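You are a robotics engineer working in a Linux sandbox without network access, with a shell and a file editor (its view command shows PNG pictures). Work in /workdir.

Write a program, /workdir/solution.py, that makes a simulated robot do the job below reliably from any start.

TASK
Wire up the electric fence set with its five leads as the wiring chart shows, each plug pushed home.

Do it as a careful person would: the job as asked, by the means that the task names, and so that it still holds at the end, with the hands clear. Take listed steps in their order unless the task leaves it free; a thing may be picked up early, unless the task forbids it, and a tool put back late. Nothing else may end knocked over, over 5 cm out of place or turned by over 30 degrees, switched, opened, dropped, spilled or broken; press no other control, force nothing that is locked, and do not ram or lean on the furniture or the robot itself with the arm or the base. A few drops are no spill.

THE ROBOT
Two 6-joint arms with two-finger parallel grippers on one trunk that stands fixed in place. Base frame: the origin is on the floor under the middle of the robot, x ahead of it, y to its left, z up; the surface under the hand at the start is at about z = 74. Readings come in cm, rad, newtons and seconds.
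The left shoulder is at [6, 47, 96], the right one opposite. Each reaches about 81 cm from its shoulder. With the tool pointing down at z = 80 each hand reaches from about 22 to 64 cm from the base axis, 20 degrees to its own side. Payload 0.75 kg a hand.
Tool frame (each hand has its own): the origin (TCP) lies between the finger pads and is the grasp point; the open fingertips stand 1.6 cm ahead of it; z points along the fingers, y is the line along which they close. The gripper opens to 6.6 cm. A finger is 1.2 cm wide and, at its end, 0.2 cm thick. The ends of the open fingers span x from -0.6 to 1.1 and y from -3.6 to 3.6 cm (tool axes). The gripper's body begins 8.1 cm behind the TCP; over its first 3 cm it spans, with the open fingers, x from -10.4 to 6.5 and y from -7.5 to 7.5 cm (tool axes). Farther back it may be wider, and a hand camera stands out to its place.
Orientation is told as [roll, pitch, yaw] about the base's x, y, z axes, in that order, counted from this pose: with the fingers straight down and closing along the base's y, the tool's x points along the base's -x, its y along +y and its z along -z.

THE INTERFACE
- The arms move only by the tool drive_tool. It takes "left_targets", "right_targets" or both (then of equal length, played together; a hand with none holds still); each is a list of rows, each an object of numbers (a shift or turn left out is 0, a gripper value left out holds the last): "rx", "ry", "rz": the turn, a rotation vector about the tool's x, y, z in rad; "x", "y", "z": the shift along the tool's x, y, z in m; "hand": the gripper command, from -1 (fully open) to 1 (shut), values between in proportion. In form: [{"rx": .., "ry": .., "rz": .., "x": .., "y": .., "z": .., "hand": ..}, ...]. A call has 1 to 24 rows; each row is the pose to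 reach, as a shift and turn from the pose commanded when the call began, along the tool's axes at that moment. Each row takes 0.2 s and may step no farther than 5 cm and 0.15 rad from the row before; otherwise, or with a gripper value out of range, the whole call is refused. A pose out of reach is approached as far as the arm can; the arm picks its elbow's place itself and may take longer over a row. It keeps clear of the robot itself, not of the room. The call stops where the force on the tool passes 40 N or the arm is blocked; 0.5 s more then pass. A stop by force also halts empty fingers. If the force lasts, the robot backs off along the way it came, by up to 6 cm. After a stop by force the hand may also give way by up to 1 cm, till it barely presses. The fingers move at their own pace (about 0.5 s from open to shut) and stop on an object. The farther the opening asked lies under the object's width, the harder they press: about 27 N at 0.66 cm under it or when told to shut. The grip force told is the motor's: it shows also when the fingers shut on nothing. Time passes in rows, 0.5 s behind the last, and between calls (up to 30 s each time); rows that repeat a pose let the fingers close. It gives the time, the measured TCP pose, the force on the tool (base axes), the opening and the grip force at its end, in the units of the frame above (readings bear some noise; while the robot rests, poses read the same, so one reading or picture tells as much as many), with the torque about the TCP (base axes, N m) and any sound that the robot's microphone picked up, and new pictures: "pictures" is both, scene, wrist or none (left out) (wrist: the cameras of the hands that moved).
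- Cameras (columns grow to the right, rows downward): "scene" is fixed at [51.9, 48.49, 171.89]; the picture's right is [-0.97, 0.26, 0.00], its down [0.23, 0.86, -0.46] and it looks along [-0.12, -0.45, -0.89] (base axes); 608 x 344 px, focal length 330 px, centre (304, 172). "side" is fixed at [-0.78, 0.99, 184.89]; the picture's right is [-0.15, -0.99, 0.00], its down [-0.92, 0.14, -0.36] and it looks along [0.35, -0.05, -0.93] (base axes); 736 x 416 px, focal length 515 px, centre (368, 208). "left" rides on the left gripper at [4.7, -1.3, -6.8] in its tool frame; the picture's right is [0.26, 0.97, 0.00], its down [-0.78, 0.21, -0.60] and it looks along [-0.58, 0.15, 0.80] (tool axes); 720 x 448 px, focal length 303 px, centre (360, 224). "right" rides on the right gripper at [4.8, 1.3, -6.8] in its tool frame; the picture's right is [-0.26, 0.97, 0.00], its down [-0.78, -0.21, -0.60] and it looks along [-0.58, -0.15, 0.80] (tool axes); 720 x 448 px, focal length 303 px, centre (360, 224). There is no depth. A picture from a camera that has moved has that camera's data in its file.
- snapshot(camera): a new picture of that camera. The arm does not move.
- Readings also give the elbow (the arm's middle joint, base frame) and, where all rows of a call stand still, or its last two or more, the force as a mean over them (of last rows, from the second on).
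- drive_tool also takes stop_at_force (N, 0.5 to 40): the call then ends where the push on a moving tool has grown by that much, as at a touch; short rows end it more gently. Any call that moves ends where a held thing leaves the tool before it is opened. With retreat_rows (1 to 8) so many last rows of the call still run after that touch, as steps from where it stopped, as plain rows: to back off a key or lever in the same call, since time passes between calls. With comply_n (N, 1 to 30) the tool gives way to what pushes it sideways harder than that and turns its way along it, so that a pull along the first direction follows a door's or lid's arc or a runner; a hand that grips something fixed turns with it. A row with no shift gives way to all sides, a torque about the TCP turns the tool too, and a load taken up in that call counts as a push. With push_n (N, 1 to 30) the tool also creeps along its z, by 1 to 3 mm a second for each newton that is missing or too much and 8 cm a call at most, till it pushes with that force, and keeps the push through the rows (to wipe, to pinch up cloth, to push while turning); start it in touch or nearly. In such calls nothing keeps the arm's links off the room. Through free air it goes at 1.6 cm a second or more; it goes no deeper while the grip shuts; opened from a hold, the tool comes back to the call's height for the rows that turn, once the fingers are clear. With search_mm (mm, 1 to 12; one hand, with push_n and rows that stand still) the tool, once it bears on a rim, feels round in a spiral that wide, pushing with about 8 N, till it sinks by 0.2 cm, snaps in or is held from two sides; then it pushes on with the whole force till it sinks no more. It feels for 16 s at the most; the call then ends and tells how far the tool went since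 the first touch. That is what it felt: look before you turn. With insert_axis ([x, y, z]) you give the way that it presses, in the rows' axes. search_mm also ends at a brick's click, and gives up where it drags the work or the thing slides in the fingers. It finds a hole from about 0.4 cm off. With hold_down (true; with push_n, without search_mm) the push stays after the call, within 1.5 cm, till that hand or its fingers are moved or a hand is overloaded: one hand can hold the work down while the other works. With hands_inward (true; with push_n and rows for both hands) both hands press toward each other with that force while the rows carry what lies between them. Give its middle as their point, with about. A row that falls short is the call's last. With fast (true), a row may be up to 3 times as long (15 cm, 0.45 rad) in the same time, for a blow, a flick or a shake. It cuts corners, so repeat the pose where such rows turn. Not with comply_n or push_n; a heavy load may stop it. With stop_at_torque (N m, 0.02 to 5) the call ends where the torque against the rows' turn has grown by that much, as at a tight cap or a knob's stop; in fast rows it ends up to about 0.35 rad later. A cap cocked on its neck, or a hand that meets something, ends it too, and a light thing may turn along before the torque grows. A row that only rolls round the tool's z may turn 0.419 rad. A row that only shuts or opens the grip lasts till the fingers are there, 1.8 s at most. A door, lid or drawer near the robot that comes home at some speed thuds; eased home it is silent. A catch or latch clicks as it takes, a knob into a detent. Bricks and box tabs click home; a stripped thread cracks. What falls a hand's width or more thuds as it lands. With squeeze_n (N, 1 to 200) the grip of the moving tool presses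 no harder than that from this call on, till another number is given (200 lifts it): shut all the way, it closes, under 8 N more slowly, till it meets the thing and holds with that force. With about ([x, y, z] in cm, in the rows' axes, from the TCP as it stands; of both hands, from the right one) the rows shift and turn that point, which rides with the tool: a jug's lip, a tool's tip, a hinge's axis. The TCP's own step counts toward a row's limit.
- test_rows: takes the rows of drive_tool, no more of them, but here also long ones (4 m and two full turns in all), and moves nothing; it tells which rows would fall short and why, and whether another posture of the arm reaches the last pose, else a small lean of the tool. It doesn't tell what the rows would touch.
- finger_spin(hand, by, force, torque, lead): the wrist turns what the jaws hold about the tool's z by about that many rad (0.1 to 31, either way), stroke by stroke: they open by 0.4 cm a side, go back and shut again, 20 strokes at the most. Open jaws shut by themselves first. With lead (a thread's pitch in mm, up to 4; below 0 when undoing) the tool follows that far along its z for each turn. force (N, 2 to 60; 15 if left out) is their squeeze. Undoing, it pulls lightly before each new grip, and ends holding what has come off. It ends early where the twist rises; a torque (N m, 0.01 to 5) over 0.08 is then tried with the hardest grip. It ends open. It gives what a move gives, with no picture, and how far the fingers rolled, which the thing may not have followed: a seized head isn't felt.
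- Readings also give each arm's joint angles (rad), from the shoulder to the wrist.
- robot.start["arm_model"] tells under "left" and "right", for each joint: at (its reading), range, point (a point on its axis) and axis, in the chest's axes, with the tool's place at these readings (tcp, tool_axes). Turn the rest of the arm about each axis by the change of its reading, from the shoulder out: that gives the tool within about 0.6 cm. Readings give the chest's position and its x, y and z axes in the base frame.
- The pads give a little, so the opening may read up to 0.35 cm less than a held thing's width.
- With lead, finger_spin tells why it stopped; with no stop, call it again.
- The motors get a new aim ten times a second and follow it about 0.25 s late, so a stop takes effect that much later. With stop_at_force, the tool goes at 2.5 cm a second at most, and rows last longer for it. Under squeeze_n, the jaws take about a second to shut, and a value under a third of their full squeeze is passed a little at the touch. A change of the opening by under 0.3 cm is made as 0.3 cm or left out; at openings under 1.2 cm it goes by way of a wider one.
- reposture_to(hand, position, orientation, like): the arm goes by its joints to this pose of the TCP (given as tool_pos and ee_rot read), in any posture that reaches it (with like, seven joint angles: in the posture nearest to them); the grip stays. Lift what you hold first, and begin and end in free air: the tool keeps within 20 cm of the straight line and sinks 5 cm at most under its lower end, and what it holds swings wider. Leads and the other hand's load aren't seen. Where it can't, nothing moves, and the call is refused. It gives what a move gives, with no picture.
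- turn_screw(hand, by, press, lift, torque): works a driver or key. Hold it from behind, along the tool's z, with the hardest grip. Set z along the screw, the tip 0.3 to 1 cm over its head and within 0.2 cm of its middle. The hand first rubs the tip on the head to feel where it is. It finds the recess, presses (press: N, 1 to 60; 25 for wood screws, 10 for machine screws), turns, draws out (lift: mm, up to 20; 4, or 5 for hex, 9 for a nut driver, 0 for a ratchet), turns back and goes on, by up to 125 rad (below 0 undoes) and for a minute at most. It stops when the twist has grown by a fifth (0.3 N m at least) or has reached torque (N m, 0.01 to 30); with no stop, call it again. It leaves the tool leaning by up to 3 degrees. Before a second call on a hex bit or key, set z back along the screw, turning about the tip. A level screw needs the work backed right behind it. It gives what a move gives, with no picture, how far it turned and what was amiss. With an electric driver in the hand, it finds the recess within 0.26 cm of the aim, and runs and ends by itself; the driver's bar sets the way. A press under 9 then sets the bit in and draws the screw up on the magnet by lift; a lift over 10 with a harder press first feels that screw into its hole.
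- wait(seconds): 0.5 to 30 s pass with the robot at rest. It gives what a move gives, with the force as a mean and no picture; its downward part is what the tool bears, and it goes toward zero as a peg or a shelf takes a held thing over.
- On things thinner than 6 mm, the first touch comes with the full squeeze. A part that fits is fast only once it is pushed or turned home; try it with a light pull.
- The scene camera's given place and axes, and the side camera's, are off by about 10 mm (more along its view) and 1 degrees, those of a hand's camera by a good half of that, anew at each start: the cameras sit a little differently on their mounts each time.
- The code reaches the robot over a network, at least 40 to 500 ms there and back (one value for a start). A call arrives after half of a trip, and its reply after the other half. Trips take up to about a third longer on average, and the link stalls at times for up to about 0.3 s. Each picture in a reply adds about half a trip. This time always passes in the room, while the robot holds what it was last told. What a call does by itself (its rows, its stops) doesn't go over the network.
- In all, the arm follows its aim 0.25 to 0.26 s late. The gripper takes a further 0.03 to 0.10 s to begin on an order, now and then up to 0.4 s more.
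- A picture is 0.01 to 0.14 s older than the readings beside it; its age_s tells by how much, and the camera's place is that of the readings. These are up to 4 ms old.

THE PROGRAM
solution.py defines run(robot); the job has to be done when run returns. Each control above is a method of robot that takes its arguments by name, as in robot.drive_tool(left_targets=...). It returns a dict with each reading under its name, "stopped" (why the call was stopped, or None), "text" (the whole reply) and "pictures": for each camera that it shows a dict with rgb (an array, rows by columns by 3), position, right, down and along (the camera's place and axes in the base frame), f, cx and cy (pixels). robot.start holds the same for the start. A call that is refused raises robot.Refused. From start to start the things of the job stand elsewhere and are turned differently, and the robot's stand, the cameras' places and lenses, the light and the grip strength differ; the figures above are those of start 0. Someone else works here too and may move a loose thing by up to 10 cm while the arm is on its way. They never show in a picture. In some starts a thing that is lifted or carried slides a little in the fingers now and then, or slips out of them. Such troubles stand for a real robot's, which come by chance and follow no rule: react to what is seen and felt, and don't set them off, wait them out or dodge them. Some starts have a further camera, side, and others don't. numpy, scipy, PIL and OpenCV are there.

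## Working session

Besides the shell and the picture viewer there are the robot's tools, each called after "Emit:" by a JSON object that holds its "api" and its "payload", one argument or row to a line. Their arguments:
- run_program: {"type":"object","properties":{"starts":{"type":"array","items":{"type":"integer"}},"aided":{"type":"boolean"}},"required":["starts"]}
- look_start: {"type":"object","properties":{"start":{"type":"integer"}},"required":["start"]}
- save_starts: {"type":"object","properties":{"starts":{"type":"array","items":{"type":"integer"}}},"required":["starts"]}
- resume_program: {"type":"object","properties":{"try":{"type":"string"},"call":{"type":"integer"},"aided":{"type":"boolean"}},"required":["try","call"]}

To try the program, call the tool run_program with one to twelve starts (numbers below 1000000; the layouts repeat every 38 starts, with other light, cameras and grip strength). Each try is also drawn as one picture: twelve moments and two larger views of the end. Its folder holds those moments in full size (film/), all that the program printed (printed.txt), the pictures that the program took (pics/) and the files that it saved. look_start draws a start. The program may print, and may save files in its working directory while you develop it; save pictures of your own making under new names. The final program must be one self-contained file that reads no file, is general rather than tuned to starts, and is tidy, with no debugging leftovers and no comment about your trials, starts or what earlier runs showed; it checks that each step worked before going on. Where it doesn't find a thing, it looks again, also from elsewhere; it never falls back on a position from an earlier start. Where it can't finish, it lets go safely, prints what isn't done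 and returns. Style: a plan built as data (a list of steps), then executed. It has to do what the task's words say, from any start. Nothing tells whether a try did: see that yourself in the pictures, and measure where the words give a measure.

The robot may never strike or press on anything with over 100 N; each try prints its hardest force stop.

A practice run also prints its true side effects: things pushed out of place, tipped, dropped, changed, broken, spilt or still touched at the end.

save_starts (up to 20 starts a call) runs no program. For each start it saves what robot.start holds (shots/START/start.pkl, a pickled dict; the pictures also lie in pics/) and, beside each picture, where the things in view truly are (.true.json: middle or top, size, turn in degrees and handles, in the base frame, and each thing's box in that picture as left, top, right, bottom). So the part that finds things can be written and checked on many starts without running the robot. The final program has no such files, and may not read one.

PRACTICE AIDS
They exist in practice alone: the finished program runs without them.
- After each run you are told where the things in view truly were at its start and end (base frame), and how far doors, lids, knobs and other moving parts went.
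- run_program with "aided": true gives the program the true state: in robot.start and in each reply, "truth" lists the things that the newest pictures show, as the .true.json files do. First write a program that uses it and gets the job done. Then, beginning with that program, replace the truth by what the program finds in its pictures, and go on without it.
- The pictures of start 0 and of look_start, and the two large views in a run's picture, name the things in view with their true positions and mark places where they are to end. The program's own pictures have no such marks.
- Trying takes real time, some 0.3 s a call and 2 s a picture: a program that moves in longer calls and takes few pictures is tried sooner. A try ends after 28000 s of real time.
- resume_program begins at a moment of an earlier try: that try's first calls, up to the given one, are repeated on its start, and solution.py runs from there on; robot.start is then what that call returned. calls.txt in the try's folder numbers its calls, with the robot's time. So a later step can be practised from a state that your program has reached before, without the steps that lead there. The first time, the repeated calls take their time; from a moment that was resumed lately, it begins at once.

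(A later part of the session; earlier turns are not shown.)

```bash
cd /workdir && ls && wc -l src/*.py dev/*.py && cat src/p1.py
```

```text
dev
pics
runs
shots
solution.py
src
start0
   135 src/p1.py
   383 src/p2.py
   128 src/p3.py
   160 src/p4.py
   408 src/p5.py
     9 src/x_survey.py
    23 dev/a1.py
    27 dev/a2.py
    11 dev/a3.py
     8 dev/a4.py
    17 dev/a5.py
    17 dev/a6.py
     8 dev/a7.py
    19 dev/a8.py
    11 dev/a9.py
    13 dev/b1.py
    24 dev/b2.py
    28 dev/b3.py
    17 dev/b4.py
     9 dev/b5.py
    13 dev/b6.py
     9 dev/b7.py
    39 dev/base.py
    77 dev/bot.py
    15 dev/build.py
    50 dev/c1.py
    19 dev/c2.py
    15 dev/c3.py
     8 dev/c4.py
    15 dev/c5.py
    18 dev/c6.py
    21 dev/c7.py
     4 dev/c8.py
     9 dev/c9.py
     5 dev/crop.py
    24 dev/devlog.py
    17 dev/dv.py
    17 dev/e1.py
    17 dev/fine.py
    29 dev/kin.py
    19 dev/mont.py
    24 dev/plan_test.py
    13 dev/tile.py
    19 dev/truth.py
   102 dev/vis0.py
  2053 total
"""Wire up the electric fence set: five leads, ten plugs, each pushed home.

Lengths are in cm and angles in rad unless a name says otherwise. Everything is found with the
hand cameras. A plug is picked with the gripper leaning back over its cord, stood upright, lined
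up with the socket in the picture, lowered into the hole and pushed until it snaps.
"""
import copy
import itertools
from dataclasses import dataclass

import cv2
import numpy as np
from scipy.optimize import least_squares
from scipy.spatial.transform import Rotation

# ------------------------------------------------------------------------------------- geometry

X_AXIS, Y_AXIS, Z_AXIS = np.eye(3)
FINGERS_DOWN = np.diag([-1.0, 1.0, -1.0])


def norm(v):
    return np.linalg.norm(v, axis=-1)


def unit(v):
    return v / norm(v)[..., None]


def dot(a, b):
    return (a * b).sum(-1, keepdims=True)


def rotation(vector):
    return Rotation.from_rotvec(vector).as_matrix()


def rotation_vector(matrix):
    return Rotation.from_matrix(matrix).as_rotvec()


def about(axis, angle):
    """Rotation matrices about the coordinate axis 0, 1 or 2, for any array of angles."""
    i, j = (axis + 1) % 3, (axis + 2) % 3
    matrix = np.zeros(np.shape(angle) + (3, 3))
    matrix[..., axis, axis] = 1
    matrix[..., i, i] = matrix[..., j, j] = np.cos(angle)
    matrix[..., j, i] = np.sin(angle)
    matrix[..., i, j] = -np.sin(angle)
    return matrix


def turn_onto(a, b):
    """The shortest rotation that takes the direction a to the direction b."""
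    axis = np.cross(a, b)
    return rotation(axis / (norm(axis) + 1e-12) * np.arctan2(norm(axis), a @ b))


def tilted(axis, by):
    """The direction axis, tilted by two small angles."""
    first = unit(np.cross(axis, Z_AXIS if abs(axis[2]) < 0.7 else Y_AXIS))
    return unit(axis + by[..., :1] * first + by[..., 1:] * np.cross(axis, first))


def heading(angle):
    return np.stack([np.cos(angle), np.sin(angle), np.zeros_like(angle)], -1)


def facing(yaw_degrees, pitch_degrees):
    return about(2, np.radians(yaw_degrees)) @ about(1, np.radians(pitch_degrees)) @ FINGERS_DOWN


# ----------------------------------------------------------------------------------- kinematics

UPPER_ARM, ELBOW_BEND, FOREARM, HAND = np.hypot(30, 6), np.arctan2(6, 30), 30.0, 20.0
SHOULDER = {"left": np.array([6.0, 47, 96]), "right": np.array([6.0, -47, 96])}
JOINT_SIGN = {"left": np.array([-1, 1, 1, -1, 1, -1]), "right": np.ones(6)}
JOINT_LOW = np.array([-3.054, -1.815, 0.035, -3.054, -1.833, -3.054])
JOINT_HIGH = np.array([3.054, 1.222, 3.107, 3.054, 2.199, 3.054])
JOINT_PLAY = np.array([2.5, 14, 6.5, 3, 3.5, 0.5]) * 1e-3  # how far friction holds a joint back


def forward(side, joints):
    """The tool's place and axes, and the elbow's place, for any array of postures."""
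    q = np.moveaxis(joints * JOINT_SIGN[side], -1, 0)
    waist = about(2, q[0])
    elbow = SHOULDER[side] + UPPER_ARM * (waist @ about(1, q[1] + ELBOW_BEND))[..., 2]
    forearm = waist @ about(1, q[1] + q[2])
    axes = forearm @ about(2, q[3]) @ about(1, q[4]) @ about(2, q[5])
    return elbow + FOREARM * forearm[..., 2] + HAND * axes[..., 2], axes, elbow


def inverse(side, place, axes, bend):
    """Postures for tool poses, with the wrist bent to the side bend (+1 or -1); NaN if too far."""
    wrist = place - HAND * axes[..., 2] - SHOULDER[side]
    span = norm(wrist)
    span = np.where((span > 12) & (span < UPPER_ARM + FOREARM - 0.05), span, np.nan)
    slope = np.arctan2(norm(wrist[..., :2]), wrist[..., 2])
    waist = np.arctan2(wrist[..., 1], wrist[..., 0])
    upper = slope - np.arccos((UPPER_ARM**2 + span**2 - FOREARM**2) / (2 * UPPER_ARM * span))
    lower = slope + np.arccos((FOREARM**2 + span**2 - UPPER_ARM**2) / (2 * FOREARM * span))
    rest = np.swapaxes(about(2, waist) @ about(1, lower), -1, -2) @ axes
    joints = [waist, upper - ELBOW_BEND, lower - upper + ELBOW_BEND,
              np.arctan2(bend * rest[..., 1, 2], bend * rest[..., 0, 2]),
              bend * np.arccos(np.clip(rest[..., 2, 2], -1, 1)),
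              np.arctan2(bend * rest[..., 2, 1], -bend * rest[..., 2, 0])]
    return np.stack(np.broadcast_arrays(*joints), -1) * JOINT_SIGN[side]


def joint_room(joints):
    """How far the joints are from their nearest limit; negative for an impossible posture."""
    return np.nan_to_num(np.minimum(joints - JOINT_LOW, JOINT_HIGH - joints).min(-1), nan=-1.0)


def jacobian(side, joints, point=np.zeros(3)):
    """How a point of the tool shifts, and how the tool turns, with each joint."""
    place, axes, _ = forward(side, joints + 1e-5 * np.eye(7, 6))
    spot = place + axes @ point
    return np.hstack([spot[:6] - spot[6], rotation_vector(axes[:6] @ axes[6].T)]).T / 1e-5


def swing(side, start, end, count=24):
    """Postures from start to end: the tool point goes straight, the wrist joints turn evenly."""
    share = np.linspace(0, 1, count + 1)[:, None]
    first, last = forward(side, np.array([start, end]))[0]
    wanted, joints = first + share * (last - first), start + share * (end - start)
    for _ in range(8):
        place = forward(side, joints[:, None] + 1e-4 * np.eye(4, 6) * [[1], [1], [1], [0]])[0]
        slope = (place[:, :3] - place[:, 3:]) / 1e-4
        normal = slope @ np.swapaxes(slope, 1, 2) + 4 * np.eye(3)
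        step = np.linalg.solve(normal, slope @ (wanted - place[:, 3])[..., None])[..., 0]
        joints[:, :3] += np.clip(step, -0.25, 0.25)
    return joints
```

```bash
cd /workdir && cat src/p2.py
```

```text
# ------------------------------------------------------------------- pictures and outline fitting


class View:
    """One picture of a hand camera, placed in the base frame."""

    def __init__(self, picture, arm):
        given = np.array([picture["right"], picture["down"], picture["along"]], float).T
        self.tool_place, self.tool_axes, self.opening = arm.place, arm.axes, arm.opening
        self.axes = arm.twist @ Rotation.from_matrix(given).as_matrix()
        self.place = (arm.place + arm.twist @ (np.array(picture["position"]) - arm.place)
                      + arm.axes @ arm.mount)
        self.focal = picture["f"]
        self.centre = np.array([picture["cx"], picture["cy"]]) - 0.5
        self.image = cv2.GaussianBlur(picture["rgb"].astype(np.float32), (0, 0), 0.7)
        self.size = np.array(self.image.shape[1::-1])
        self.edge_maps = {}

    def project(self, points):
        local = (points - self.place) @ self.axes
        return local[..., :2] / np.maximum(local[..., 2:], 0.5) * self.focal + self.centre

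    def inside(self, pixels):
        return ((pixels >= 1) & (pixels <= self.size - 2)).all(-1)

    @staticmethod
    def sample(image, pixels):
        flat = pixels.reshape(-1, pixels.shape[-2], 2).astype(np.float32)
        values = cv2.remap(image, flat[..., 0], flat[..., 1], cv2.INTER_LINEAR,
                           borderMode=cv2.BORDER_REPLICATE)
        return values.reshape(pixels.shape[:-1] + image.shape[2:])

    def plan_view(self, height, low, high, step):
        """The picture as a map of a level plane: colours, their places, and which are in view."""
        x, y = np.meshgrid(np.arange(low[0], high[0], step), np.arange(low[1], high[1], step),
                           indexing="ij")
        places = np.dstack([x, y, np.full(x.shape, height)])
        pixels = self.project(places)
        free = self.sample(self.past_fingers(), pixels) > 0
        return self.sample(self.image, pixels), places, self.inside(pixels) & free

    def past_fingers(self):
        """A mask of the pixels that the fingers leave free."""
        mask = np.ones(self.image.shape[:2], np.uint8)
        for side in (-1, 1):
            corners = finger_corners(self.opening, side, (0, 5.5))
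            pixels = self.project(self.tool_place + corners @ self.tool_axes.T)
            cv2.fillConvexPoly(mask, cv2.convexHull(pixels.astype(np.int32)), 0)
        return cv2.erode(mask, np.ones((5, 5)))

    def outline(self, points, tangents):
        """Pixels and normals of outline points."""
        pixels = self.project(points)
        along = unit(self.project(points + 0.01 * tangents) - pixels + 1e-9)
        return pixels, np.stack([along[..., 1], -along[..., 0]], -1)

    def support(self, outline, blur=0.7):
        """For each outline point, how well an edge of its direction shows there (-1 to 1)."""
        if blur not in self.edge_maps:
            gx, gy = (cv2.Sobel(self.image, -1, *order) / 8 for order in ((1, 0), (0, 1)))
            xx, xy, yy = (gx * gx).sum(2), (gx * gy).sum(2), (gy * gy).sum(2)
            doubled = np.dstack([xx - yy, 2 * xy]) / (xx + yy + 64)[..., None]
            self.edge_maps[blur] = cv2.GaussianBlur(doubled, (0, 0), blur)
        pixels, normals = self.outline(*outline)
        found, nx, ny = self.sample(self.edge_maps[blur], pixels), normals[..., 0], normals[..., 1]
        agreement = found[..., 0] * (nx * nx - ny * ny) + found[..., 1] * 2 * nx * ny
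        return agreement * self.inside(pixels)

    def nearest_edges(self, pixels, normals, reach):
        """Offset and strength of the best edge across each outline point."""
        offsets = np.arange(-reach - 1, reach + 1.01, 0.25)
        profile = self.sample(self.image, pixels[:, None] + offsets[:, None] * normals[:, None])
        strength, offsets = norm(profile[:, 4:] - profile[:, :-4]), offsets[2:-2]
        middle = strength[:, 1:-1]
        peak = (middle >= strength[:, 2:]) & (middle > strength[:, :-2])
        merit = np.sqrt(middle) * peak * np.exp(-0.5 * (offsets[1:-1] / reach) ** 2)
        rows, best = np.arange(len(pixels)), np.clip(merit.argmax(1) + 1, 2, len(offsets) - 3)
        before, top, after = (strength[rows, best + k] for k in (-2, 0, 2))
        fine = np.clip(0.5 * (before - after) / np.minimum(before - 2 * top + after, -1e-3), -1, 1)
        return offsets[best] + 0.5 * fine, top * (merit.max(1) > 0) * self.inside(pixels)


def search_outline(views, model, spread, count=500, seed=0):
    """Coarse search for the parameters at which model(parameters, view) lies on edges."""
    random, spread = np.random.default_rng(seed), np.array(spread)
    trials = random.normal(0, 1, (3 * count, len(spread))) * spread
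    trials[0] = 0
    for blur in (3, 2, 2, 1.5, 1, 1, 0.7):
        merit = np.mean([view.support(model(trials, view), blur).mean(-1) for view in views], 0)
        merit -= 0.004 * ((trials / spread) ** 2).sum(1)
        best = trials[np.argsort(-merit)[:count // 20]]
        one, other = best[random.integers(len(best), size=(2, count))]
        trials = (best.repeat(20, 0) + 0.5 * (one - other) * random.random((count, 1))
                  + random.normal(0, 0.02, one.shape) * spread)
        trials[0] = best[0]
    return trials[0]


def fit_outline(views, model, start, spread, reaches=(4, 3, 2, 2, 1.5, 1.5)):
    """Robust fit of a model's outline to the edges near it. Gives parameters and their support."""
    values, prior = np.array(start, float), 1 / np.array(spread) ** 2
    for reach in reaches:
        offsets, strengths, slopes = [], [], []
        for view in views:
            points, tangents = model(values + 1e-4 * np.eye(len(values) + 1, len(values)), view)
            pixels, normals = view.outline(points[-1], tangents[-1])
            offset, strength = view.nearest_edges(pixels, normals, reach)
            offsets.append(offset)
            strengths.append(strength)
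            slopes.append(((view.project(points[:-1]) - pixels) * normals).sum(-1).T / 1e-4)
        offset, strength, slope = map(np.concatenate, (offsets, strengths, slopes))
        step = np.zeros(len(values))
        for power in (1, 1, 2, 2, 2, 2):
            miss = (offset - slope @ step) / (reach / 4)
            weight = strength**2 / (strength**2 + 100) / (1 + miss**2) ** power / 0.4**2
            step = np.linalg.solve(slope.T @ (weight[:, None] * slope) + np.diag(prior),
                                   slope.T @ (weight * offset) - prior * values)
        values = values + step
    return values, np.mean([view.support(model(values[None], view)).mean() for view in views])


# ------------------------------------------------------------------------------ camera and fingers

FINGER_END, FINGER_MIDDLE, FINGER_HALF_WIDTH = 1.6, 0.25, 0.48  # tool z and x of a fingertip


def finger_corners(opening, side, depths):
    """The corners of one finger's cross-sections at some depths behind its tip (tool axes)."""
    return np.array([[FINGER_MIDDLE + edge * (FINGER_HALF_WIDTH + 0.21 * depth),
                      side * (opening / 2 - 0.02 + (0.26 + 0.44 * depth if outer else 0.05 * depth)),
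                      FINGER_END - depth] for depth in depths for outer in (0, 1) for edge in (1, -1)])


def finger_outline(shift, view):
    """The outline of both fingertips for a camera that sits off by shift (tool axes)."""
    camera = (view.place - view.tool_place) @ view.tool_axes
    edges = []
    for side in (-1, 1):
        corners = finger_corners(view.opening, side, (0, 3))
        inner_face_shows = side * camera[1] < 0 or view.opening > 5
        pairs = ((2, 6), (0, 1), (1, 5)) if inner_face_shows else ((2, 6),)
        edges += [(corners[i], corners[j] - corners[i]) for i, j in pairs]
    share = np.linspace(0.08, 0.92, 14)[:, None]
    points = np.vstack([start + share * run for start, run in edges])
    tangents = np.vstack([np.tile(run, (len(share), 1)) for _, run in edges]) @ view.tool_axes.T
    points = view.tool_place + (points - shift[:, None]) @ view.tool_axes.T
    return points, np.broadcast_to(tangents, points.shape)


def find_camera_mount(views):
    """Where the camera truly sits, from the fingertips at several openings, and the support."""
    spread = (0.45, 0.35, 0.55)
    return fit_outline(views, finger_outline, search_outline(views, finger_outline, spread), spread)


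# ------------------------------------------------------------------------------------ the board

TABLE, SOCKET_TOP = 74.0, 80.3
RING_RADIUS, HOLE_RADIUS = 1.1, 0.365
# The sockets from the robot's left to its right: name, distance along the row, and the warmth
# (red less blue, over their sum) of the box that carries it.
SOCKETS = [
    ("PAINEL SOL", 0.0, 0.05), ("BATERIA 12 V", 10.5, 0.05),
    ("REGULADOR SOL", 21.3, -0.45), ("REGULADOR BAT", 26.5, -0.45), ("REGULADOR CARGA", 31.7, -0.45),
    ("ELETRIFICADOR 12 V", 40.8, 0.7), ("ELETRIFICADOR CERCA", 47.5, 0.7),
    ("ELETRIFICADOR TERRA", 53.2, 0.7), ("TESTE CERCA", 64.0, 0.12), ("TESTE TERRA", 70.0, 0.12),
]
SOCKET_NAMES, ROW, BOX_WARMTH = (np.array(column) for column in zip(*SOCKETS))


def socket_row(board):
    """The sockets' places for a board at (x, y of the first socket, turn)."""
    return np.array([board[0], board[1], SOCKET_TOP]) + np.outer(ROW, heading(board[2] - np.pi / 2))


def find_dark_dots(view):
    """Places, strengths and box warmth of what looks like a socket's hole from above."""
    colours, places, seen = view.plan_view(SOCKET_TOP, (42, -62), (70, 45), 0.1)
    grey = cv2.GaussianBlur((colours.min(2) + colours.mean(2)) / 2, (0, 0), 0.8)
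    reach = norm(np.moveaxis(np.mgrid[-12:13, -12:13], 0, -1))
    ring = ((reach > 6.5) & (reach < 8.5)).astype(np.uint8)
    low, high = cv2.erode(grey, ring), cv2.dilate(grey, ring)
    merit = (low - grey - 0.5 * (high - low)) / (high + 30) * seen
    peaks = np.argwhere((merit == cv2.dilate(merit, np.ones((15, 15)))) & (merit > 0.06))
    peaks = peaks[np.argsort(-merit[tuple(peaks.T)])[:16]]
    spots = places[tuple(peaks.T)]
    if not len(spots):
        return spots, np.zeros(0), np.zeros(0)
    around = spots[:, None] + 1.6 * heading(np.linspace(0, 2 * np.pi, 16, endpoint=False))
    red, _, blue = np.median(view.sample(view.image, view.project(around)), 1).T
    return spots, merit[tuple(peaks.T)], (red - blue) / (red + blue + 20)


def identify_sockets(view):
    """Which socket shows at which pixel, from the row's spacing and the boxes' colours."""
    spots, merit, warmth = find_dark_dots(view)
    vote = np.minimum(merit / 0.25, 1) * (0.2 + np.exp(-((warmth - BOX_WARMTH[:, None]) / 0.3) ** 2))
    best, found = 3.5, {}
    for a, b in itertools.permutations(spots, 2):
        if a[1] - b[1] < 8 or abs(a[0] - b[0]) > 0.2 * (a[1] - b[1]):
            continue
        for i, j in itertools.combinations(range(len(ROW)), 2):
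            stretch = np.log(norm(a - b) / (ROW[j] - ROW[i]))
            if abs(stretch) > 0.2:
                continue
            miss = norm((a + np.outer((ROW - ROW[i]) / (ROW[j] - ROW[i]), b - a))[:, None] - spots)
            total = (np.exp(-0.5 * (miss / 0.6) ** 2) * vote).max(1).sum() - 20 * stretch**2
            if total > best:
                best = total
                found = {k: view.project(spots[row.argmin()])
                         for k, row in enumerate(miss) if row.min() < 1.1}
    return found


def fit_board(sightings):
    """The board's place and each arm's twist, from (side, view, sockets seen in it)."""
    sides = sorted({side for side, _, _ in sightings})

    def misses(values):
        row, twists = socket_row(values[:3]), values[3:3 + 3 * len(sides)].reshape(-1, 3)
        slack = values[3 + 3 * len(sides):].reshape(-1, 6)
        result = [values[2:3] / 0.02, twists.ravel() / 0.05, (slack / ([0.3] * 3 + [0.01] * 3)).ravel()]
        for (side, view, seen), own in zip(sightings, slack):
            turn = rotation(twists[sides.index(side)] + own[3:])
            places = view.tool_place + (row[list(seen)] - view.tool_place - own[:3]) @ turn
            result.append((view.project(places) - list(seen.values())).ravel())
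        return np.concatenate(result)

    start = np.r_[53, 27, np.zeros(1 + 3 * len(sides) + 6 * len(sightings))]
    values = least_squares(misses, least_squares(misses, start).x, loss="soft_l1", f_scale=2).x
    return values[:3], {side: rotation(values[3 + 3 * k:6 + 3 * k]) for k, side in enumerate(sides)}


def ring_outline(centre, normal):
    """The rim of a socket's ring and of its dark hole."""
    angles = np.r_[np.arange(48) / 48, np.arange(24) / 24][:, None] * 2 * np.pi
    radius, height = np.repeat([[RING_RADIUS, 0], [HOLE_RADIUS, 0.035]], [48, 24], 0).T[..., None]
    first = unit(np.cross(normal, Y_AXIS))[..., None, :]
    second = np.cross(normal[..., None, :], first)
    outward = np.cos(angles) * first + np.sin(angles) * second
    points = centre[..., None, :] + height * normal[..., None, :] + radius * outward
    return points, np.cos(angles) * second - np.sin(angles) * first


def find_ring(view, centre, normal, spread):
    """A socket's centre and normal near the given ones, and the support."""
    def model(values, _):
        return ring_outline(centre + values[:, :3], tilted(normal, values[:, 3:]))
    spread = np.r_[spread, 0.03, 0.03]
    start = search_outline([view], model, spread * [1, 1, 1, 0.3, 0.3])
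    values, support = fit_outline([view], model, start, spread)
    return centre + values[:3], tilted(normal, values[3:]), support


# ------------------------------------------------------------------------------------ the plugs

PIN_LENGTH, PIN_RADIUS, BODY_LENGTH, BODY_RADIUS, BOOT_LENGTH = 3.03, 0.315, 2.645, 0.7, 1.04
# hue and its tolerance in degrees, and the least saturation
HUES = {"yellow": (56, 20, 0.22), "blue": (220, 22, 0.3), "red": (1, 14, 0.45), "green": (120, 45, 0.25)}


@dataclass
class Plug:
    """front is where the pin leaves the body; axis points to the pin's tip."""
    front: np.ndarray
    axis: np.ndarray
    merit: float = 0.0

    def at(self, distance):
        return self.front + distance * self.axis

    @property
    def middle(self):
        return self.at(-BODY_LENGTH / 2)


def plug_outline(front, axis, camera):
    """The outline of pin, body and boot as seen from camera, for any array of poses."""
    front, axis = front[..., None, :], axis[..., None, :]
    ahead = dot(camera - front, axis)
    toward = camera - front - ahead * axis
    distance, toward = norm(toward)[..., None], unit(toward)
    across = np.cross(axis, toward)
    boot = np.linspace(0.2, 0.85, 5)
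    along = np.r_[np.linspace(0.15, PIN_LENGTH - 0.42, 16), np.linspace(-0.15, 0.15 - BODY_LENGTH, 16),
                  -BODY_LENGTH - boot * BOOT_LENGTH][:, None]
    radius = np.r_[[PIN_RADIUS] * 16, [BODY_RADIUS] * 16, 0.4 - 0.13 * boot][:, None]
    lean = radius / distance
    parts = [(front + along * axis + radius * (lean * toward + side * np.sqrt(1 - lean**2) * across),
              axis + 0 * along) for side in (-1, 1)]
    angles = np.linspace(-1, 1, 10)[:, None]
    for at, faces_camera in ((0, ahead > 0), (-BODY_LENGTH, ahead < -BODY_LENGTH)):
        rim = np.where(faces_camera, -toward, toward)
        parts.append((front + at * axis + BODY_RADIUS * (np.cos(angles) * rim + np.sin(angles) * across),
                      np.cos(angles) * across - np.sin(angles) * rim))
    ball = front + (PIN_LENGTH - PIN_RADIUS) * axis
    onward = np.cross(across, unit(camera - ball))
    parts.append((ball + PIN_RADIUS * (np.cos(angles) * -onward + np.sin(angles) * across),
                  np.cos(angles) * across + np.sin(angles) * onward))
    return tuple(np.concatenate(part, -2) for part in zip(*parts))


def fit_plug(view, plug, across, spread, seeds=0):
    """A plug's pose near the given one, with its support as merit.

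    spread: shift along the axis, across it (the given way) and the third way; tilt both ways.
    """
    third = unit(np.cross(plug.axis, across))
    frame = np.array([plug.axis, np.cross(third, plug.axis), third])

    def pose(values):
        return plug.front + values[..., :3] @ frame, unit(plug.axis + values[..., 3:] @ frame[1:])

    def model(values, _):
        return plug_outline(*pose(values), view.place)

    starts = [np.zeros(5)] + [search_outline([view], model, spread, seed=seed) for seed in range(seeds)]
    values, support = max((fit_outline([view], model, start, spread) for start in starts),
                          key=lambda result: result[1])
    return Plug(*pose(values), support)


def likeness(colours, colour, wood):
    """How much each pixel looks like a plug's colour or like metal, from 0 to 1."""
    hue, saturation, value = np.moveaxis(cv2.cvtColor(colours / 255, cv2.COLOR_RGB2HSV), -1, 0)
    dark = np.clip((0.68 - value / wood) / 0.12, 0, 1)
    if colour == "metal":
        return np.clip((0.38 - saturation) / 0.15, 0, 1) * (1 - dark)
    if colour == "black":
        return dark * np.clip((0.5 - saturation) / 0.12, 0, 1)
    middle, tolerance, least = HUES[colour]
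    off = abs((hue - middle + 180) % 360 - 180) / tolerance
    return np.clip((1 - off) / 0.35, 0, 1) * np.clip((saturation - least) / 0.1 + 0.5, 0, 1)


def find_plugs(view, colour, low, high, height=TABLE + BODY_RADIUS):
    """The plugs of a colour that lie level within a rectangle, the most certain first."""
    step = 0.125
    colours, places, seen = view.plan_view(height, np.subtract(low, 4), np.add(high, 4), step)
    if seen.sum() < 500:
        return []
    wood = np.percentile(colours.max(2)[seen], 65) / 255
    body, metal, black = (likeness(colours, kind, wood) * seen for kind in (colour, "metal", "black"))
    body = cv2.morphologyEx(body, cv2.MORPH_CLOSE, cv2.getStructuringElement(cv2.MORPH_ELLIPSE, (7, 7)))
    blob = cv2.GaussianBlur(body, (0, 0), 0.45 / step) - cv2.GaussianBlur(body, (0, 0), 1.2 / step)
    within = ((places[..., :2] >= low) & (places[..., :2] <= high)).all(-1)
    peaks = np.argwhere((blob == cv2.dilate(blob, np.ones((17, 17)))) & (blob > 0.25) & within)
    turn, slide, sway = (grid.ravel() for grid in np.meshgrid(
        np.radians(np.arange(0, 360, 6)), np.linspace(-0.9, 0.9, 7), [-0.15, 0, 0.15]))
    axes = heading(turn)
    sides = np.cross(Z_AXIS, axes)
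    plugs = []
    for peak in peaks[np.argsort(-blob[tuple(peaks.T)])[:8]]:
        fronts = places[tuple(peak)] + (slide[:, None] + BODY_LENGTH / 2) * axes + sway[:, None] * sides

        def mean(image, alongs, acrosses=(0,)):
            along, across = np.array(list(itertools.product(alongs, acrosses))).T[..., None]
            spots = fronts[:, None] + along * axes[:, None] + across * sides[:, None]
            return view.sample(image, (spots - places[0, 0])[..., 1::-1] / step).mean(1)

        length, pin = np.linspace(-2.4, -0.25, 6), np.linspace(0.6, 2.7, 6)
        fill = mean(body, length, (-0.45, 0, 0.45)) - mean(body, length, (-1.2, 1.2))
        ends = mean(metal, pin) - mean(metal, pin, (-0.8, 0.8)) - mean(body, pin)
        merit = fill + 0.5 * ends + 0.2 * mean(black, (-3.0, -3.3))
        best = merit.argmax()
        in_view = mean(seen.astype(np.float32), np.linspace(-3, 2, 6), (-0.7, 0.7))
        if fill[best] > 0.45 and ends[best] > 0.1 and in_view[best] > 0.8:
            plug = fit_plug(view, Plug(fronts[best], axes[best]), sides[best], (0.5, 0.5, 0.3, 0.15, 0.1))
            log("     candidate", colour, plug.middle, "fill %.2f ends %.2f support %.2f" % (fill[best], ends[best], plug.merit))  #D
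            if plug.merit > 0.3:
                plugs.append(Plug(plug.front, plug.axis, plug.merit * merit[best]))
    return distinct(plugs)


def distinct(plugs):
    """The most certain of each group of sightings of one plug."""
    kept = []
    for plug in sorted(plugs, key=lambda plug: -plug.merit):
        if all(norm(plug.middle - other.middle) > 2.5 for other in kept):
            kept.append(plug)
    return kept
```

```bash
cd /workdir && cat src/p3.py src/p4.py
```

```text
# ------------------------------------------------------------------------------------- one arm

FULL_OPENING = 6.6


class Trouble(Exception):
    """A step did not work; the message says what was seen or felt."""


class Arm:
    """An arm with its camera. Poses are true ones: the readings, corrected by what was seen."""

    def __init__(self, robot, side):
        self.robot, self.side = robot, side
        self.twist = np.eye(3)      # turns the tool's axes as read into the true ones
        self.mount = np.zeros(3)    # the camera's true place less the given one, in tool axes
        self.read(robot.start)
        self.aim = self.joints      # the commanded posture

    def read(self, reply):
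        self.reply = reply
        self.place = np.array(reply[self.side + "_tool_pos"], float)
        turn = Rotation.from_euler("xyz", reply[self.side + "_ee_rot"]).as_matrix()
        self.axes_read = turn @ FINGERS_DOWN
        self.opening = reply[self.side + "_gripper_width"]
        joints = np.delete(np.array(reply[self.side + "_joint angles"], float), 2)
        place, axes, _ = forward(self.side, joints)
        self.joints = joints + self.joint_step(joints, self.place - place,
                                               rotation_vector(self.axes_read @ axes.T))

    @property
    def axes(self):
        return self.twist @ self.axes_read

    @property
    def bend(self):
        return 1 if self.joints[4] >= 0 else -1

    def posture(self, place, axes, bend):
        return inverse(self.side, np.asarray(place, float), self.twist.T @ axes, bend)

    def joint_step(self, joints, shift, turn, point=np.zeros(3)):
        """The small change of posture that shifts a tool point and turns the tool as asked."""
        weight = np.array([50, 50, 50, 250, 250, 250])
        slope = weight[:, None] * jacobian(self.side, joints, point)
        return np.linalg.solve(slope.T @ slope + 400 * np.eye(6),
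                               slope.T @ (weight * np.r_[shift, turn]))

    def send(self, postures, opening=None, picture=False, **options):
        """Commands postures, one a row. Tells whether all of them were carried out."""
        for first in range(0, len(postures), 24):
            chunk = np.array(postures[first:first + 24])
            origin, frame, _ = forward(self.side, self.aim)
            places, axes, _ = forward(self.side, chunk)
            moves = np.hstack([(places - origin) @ frame / 100, rotation_vector(frame.T @ axes)])
            rows = [dict(zip(("x", "y", "z", "rx", "ry", "rz"), move)) for move in moves.tolist()]
            if opening is not None:
                rows = [dict(row, hand=1 - 2 * opening / FULL_OPENING) for row in rows]
            wanted = "wrist" if picture and first + 24 >= len(postures) else "none"
            self.read(self.robot.drive_tool(**{self.side + "_targets": rows}, pictures=wanted,
                                            **options))
            self.aim = chunk[-1]
            log_call(self, len(rows), options)  #D
            if self.reply["stopped"] or "out of reach" in self.reply["text"]:
                self.aim = self.joints
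                return False
        return True

    def follow(self, path, pace=3.0, settle=0, free=True, **options):
        """Goes along a fine path of postures, leading each joint by its play.

        pace is the largest step of a row. With free, the arm touches nothing at the end, so a
        lag beyond the play is the arm's sag and is left out of the next move.
        """
        lead, rows = self.aim - self.joints, []
        places, axes, _ = forward(self.side, np.array(path))
        size = np.maximum(norm(np.diff(places, axis=0)) / pace,
                          norm(rotation_vector(axes[1:] @ np.swapaxes(axes[:-1], 1, 2))) / 0.11)
        size = np.maximum(size, abs(np.diff(path, axis=0)).max(1) / 0.16)
        along = np.r_[0, np.cumsum(size + 1e-9)]
        marks = np.linspace(0, along[-1], int(along[-1]) + 2)
        knots = np.array([np.interp(marks, along, joint) for joint in np.transpose(path)]).T
        for before, knot in zip(knots, knots[1:]):
            lead = np.where(abs(knot - before) > 7e-4, np.sign(knot - before) * JOINT_PLAY, lead)
            rows.append(knot + lead)
        done = self.send(rows + rows[-1:] * settle, **options)
        if free:
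            self.aim = self.joints + np.clip(self.aim - self.joints, -JOINT_PLAY, JOINT_PLAY)
        return done

    def line(self, place, axes=None, start=None):
        """Postures along a straight, evenly turning way of the tool."""
        joints = self.joints if start is None else start
        origin, frame, _ = forward(self.side, joints)
        turn = np.zeros(3) if axes is None else rotation_vector(self.twist.T @ axes @ frame.T)
        count = 2 + int(norm(place - origin) / 0.7 + norm(turn) / 0.04)
        path = [joints]
        for share in np.linspace(0, 1, count + 1)[1:]:
            here, now, _ = forward(self.side, path[-1])
            shift = origin + share * (place - origin) - here
            rest = rotation_vector(rotation(share * turn) @ frame @ now.T)
            path.append(path[-1] + self.joint_step(path[-1], shift, rest))

    def move(self, place, axes=None, **options):
        return self.follow(self.line(place, axes), **options)

    def nudge(self, point, shift, **options):
        """One small step of a tool point, with hardly any turn."""
        step = self.joint_step(self.joints, shift, np.zeros(3), point)
        return self.follow([self.joints, self.joints + step], **options)

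    def grip(self, opening, rows=3, **options):
        return self.send([self.aim] * rows, opening, **options)

    def view(self):
        """What the hand camera sees now."""
        if self.side not in self.reply.get("pictures", {}):
            self.send([self.aim], picture=True)
        return View(self.reply["pictures"][self.side], self)

    def view_in(self, reply):
        """An earlier reply's picture, placed by what is known of the camera now."""
        then = copy.copy(self)
        then.read(reply)
        return then.view()


# ------------------------------------------------------------------------------------- planning

PICK_OPENING, LOOK_OPENING = 2.8, 1.3
STICK_OUT = 0.5  # how far the body of a held plug stands out past the fingertips
BLOCKED = 1000.0  # the cost of what cannot be done


def corners(*spans):
    return np.array(list(itertools.product(*spans)), float)


GRIPPER = np.vstack([
    corners((-3, 3), np.linspace(-7.5, 7.5, 7), (-8.1, -10)),   # rails
    corners((-10.9, -8.6, -6.3), (-2.2, 0, 2.2), (-9.4, -13)),  # motor
    corners((4.7, 6.6), (-3.3, 0, 3.3), (-6, -8)),              # camera
    corners((-2.6, 2.6), (-3.8, 3.8), (-4.4,)),                 # roots of the fingers
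    corners((-3, 3), (-3, 3), (-14, -18, -23)),                 # wrist
])
FINGERTIPS = corners((-0.25, 0.75), (-1.7, 1.7), (FINGER_END,))


@dataclass
class Grasp:
    """A way to take a lying plug: the angle from the fingers to the pin, and the sideways roll."""
    angle: float
    roll: float
    bend: int
    cost: float = 0.0

    def pose(self, plug):
        """The tool's place and axes at which the fingertips just reach what the plug lies on."""
        sine, cosine = np.sin(self.angle), np.cos(self.angle)
        down = rotation(self.roll * plug.axis) @ unit(plug.axis[2] * plug.axis - Z_AXIS)
        x, z = sine * plug.axis - cosine * down, cosine * plug.axis + sine * down
        ahead = (FINGER_MIDDLE + FINGER_HALF_WIDTH) * sine + FINGER_END * cosine + STICK_OUT
        below = (FINGER_MIDDLE - FINGER_HALF_WIDTH) * -cosine + FINGER_END * sine - BODY_RADIUS
        return plug.front - ahead * plug.axis - below * down, np.array([x, np.cross(z, x), z]).T

    def hover(self, plug):
        place, axes = self.pose(plug)
        return place - 3.5 * axes[:, 2] + 1.5 * Z_AXIS, axes

    @property
    def held(self):
        """The plug in the tool's frame."""
        plug = Plug(np.zeros(3), X_AXIS)
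        place, axes = self.pose(plug)
        return Plug(-place @ axes, plug.axis @ axes)


class Room:
    """What the arms must keep clear of, and ways around it."""

    def __init__(self, board=(55, 27, 0)):
        self.sockets = socket_row(board)
        self.taken = []  # the places of the sockets with a plug in them

    def obstacles(self):
        far, low, high = 500, self.sockets.min(0), self.sockets.max(0)
        boxes = [((-far, -far, 0), (far, far, TABLE)),
                 ((-far, -far, 0), (17.3, far, 85)),                        # the robot's stand
                 ((high[0] + 8, -far, 0), (far, far, 102)),                 # chart and solar panel
                 (low - [5.2, 5, 9], high + [5.2, 5, -5]),                  # the board
                 (low - [3.7, 3.2, 9], high + [3.7, 3.2, 0])]               # the boxes
        boxes += [(socket - 0.8, socket + [0.8, 0.8, 5]) for socket in self.taken]
        return np.array(boxes, float)

    def distance(self, points, skip_table=False):
        """The least distance of a set of points from the obstacles; negative inside one."""
        boxes = self.obstacles()[int(skip_table):]
        out = np.maximum(boxes[:, 0] - points[..., None, :], points[..., None, :] - boxes[:, 1])
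        return (norm(np.maximum(out, 0)) + np.minimum(out.max(-1), 0)).min((-1, -2))

    def clearance(self, arm, joints, extra=None):
        place, axes, elbow = forward(arm.side, joints)
        shape = GRIPPER if extra is None else np.vstack([GRIPPER, extra])
        points = place[..., None, :] + shape @ np.swapaxes(arm.twist @ axes, -1, -2)
        wrist = place - HAND * axes[..., 2]
        forearm = np.stack([wrist + share * (elbow - wrist) for share in (0, 0.3, 0.6)], -2)
        return np.minimum(self.distance(points), self.distance(forearm) - 3.5)

    def posture_cost(self, arm, joints):
        """High near the joints' limits, a stretched arm, a straight wrist and obstacles."""
        usable = joint_room(joints) > 0.06
        joints = np.nan_to_num(joints)
        clearance = self.clearance(arm, joints)
        cost = (8 * np.maximum(0, 0.3 - joint_room(joints)) + 6 * np.maximum(0, 0.6 - joints[..., 2])
                + 8 * np.maximum(0, 0.35 - abs(joints[..., 4])) + 2 * np.maximum(0, 2 - clearance))
        return np.where(usable & (clearance > 0.6) & (joints[..., 2] > 0.33), cost, BLOCKED)

    def upright(self, arm, held, tip):
        """Postures that hold a plug upright with its tip at a place, and their costs."""
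        yaws, postures = np.arange(-36, 37, 12), []
        for yaw in yaws:
            axes = facing(yaw, -55)
            axes = turn_onto(axes @ held.axis, -Z_AXIS) @ axes
            place = tip - axes @ held.at(PIN_LENGTH)
            postures += [arm.posture(place, axes, bend) for bend in (1, -1)]
        postures = np.array(postures)
        return postures, self.posture_cost(arm, postures) + (yaws.repeat(2) / 28) ** 2

    def insertions(self, arm, held, socket):
        """Postures for the first look at a socket, and the costs of plugging in from them."""
        postures, cost = self.upright(arm, held, socket + [-5.5, 0, 2.5])
        return postures, np.maximum(cost, self.upright(arm, held, socket - [0, 0, 1.5])[1])

    def grasp(self, arm, plug, socket=None):
        """The best grasp of a plug: one for plugging it into socket or, with none, for moving it."""
        angles, rolls = ((55, 61), (0, -9, 9, -17, 17)) if socket is not None else \
            ((90, 75), (0, -12, 12, -22, 22))
        grasps = [Grasp(np.radians(angle), np.radians(roll), bend, abs(angle - angles[0]) / 10
                        + (roll / 13) ** 2) for angle in angles for roll in rolls for bend in (1, -1)]
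        poses = [(grasp.pose(plug), grasp.hover(plug)) for grasp in grasps]
        postures = np.array([[arm.posture(*pose, grasp.bend) for pose in pair]
                             for grasp, pair in zip(grasps, poses)])
        costs = self.posture_cost(arm, postures).max(1)
        costs[abs(postures[:, 0] - postures[:, 1]).max(1) > 0.8] = BLOCKED
        tips = np.array([place + FINGERTIPS @ axes.T for (place, axes), _ in poses])
        costs += 5 * np.maximum(0, 0.6 - self.distance(tips, skip_table=True))
        if socket is not None:
            ends, end_costs = self.insertions(arm, grasps[0].held, socket)
            travel = np.nan_to_num(abs(postures[:, :1, 3:] - ends[:, 3:]).sum(-1), nan=BLOCKED)
            costs += (end_costs + 0.25 * travel).min(1)
        for grasp, cost in zip(grasps, costs):
            grasp.cost += cost
        return min(grasps, key=lambda grasp: grasp.cost)

    def way(self, arm, goal, held=None):
        """A clear path to a posture: straight there if that is free, otherwise higher up."""
        extra = FINGERTIPS if held is None else np.vstack([FINGERTIPS, held.at(PIN_LENGTH)])
        ends = np.array([arm.joints, goal])
        needed = min(2.0, self.clearance(arm, ends, extra).min() - 0.25)
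        places, best = forward(arm.side, ends)[0], (-np.inf, None)
        for height in (0, 82, 86, 90, 95, 102):
            first, last = (arm.line(np.r_[place[:2], max(place[2], height)], start=joints)
                           for place, joints in zip(places, ends))
            middle = swing(arm.side, first[-1], last[-1])
            path = np.vstack([first, middle, last[::-1]])
            room = joint_room(path).min() - min(0.03, joint_room(ends).min() - 0.01)
            slack = min(self.clearance(arm, path, extra).min() - needed, 20 * room)
            if slack >= 0:
                return path
            best = max(best, (slack, path), key=lambda entry: entry[0])
        if best[0] + needed < min(0.3, needed):
            raise Trouble("no clear way for the arm")
        return best[1]


def towed(plug, way, length):
    """Where a lying plug ends up when the other end of its cord is carried along a way."""
    rear, middle = plug.at(-BODY_LENGTH - BOOT_LENGTH)[:2], plug.front[:2]
    for start, end in zip(way, way[1:]):
        for place in np.linspace(start, end, 12):
            reach = np.sqrt(max(length**2 - (place[2] + 2 - TABLE) ** 2, 25))
            pull = place[:2] - rear
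            rear = rear + unit(pull) * max(0, norm(pull) - reach)
            middle = rear + unit(middle - rear) * (BODY_LENGTH + BOOT_LENGTH)
    return Plug(np.r_[middle, TABLE + BODY_RADIUS], np.r_[unit(middle - rear), 0])
```

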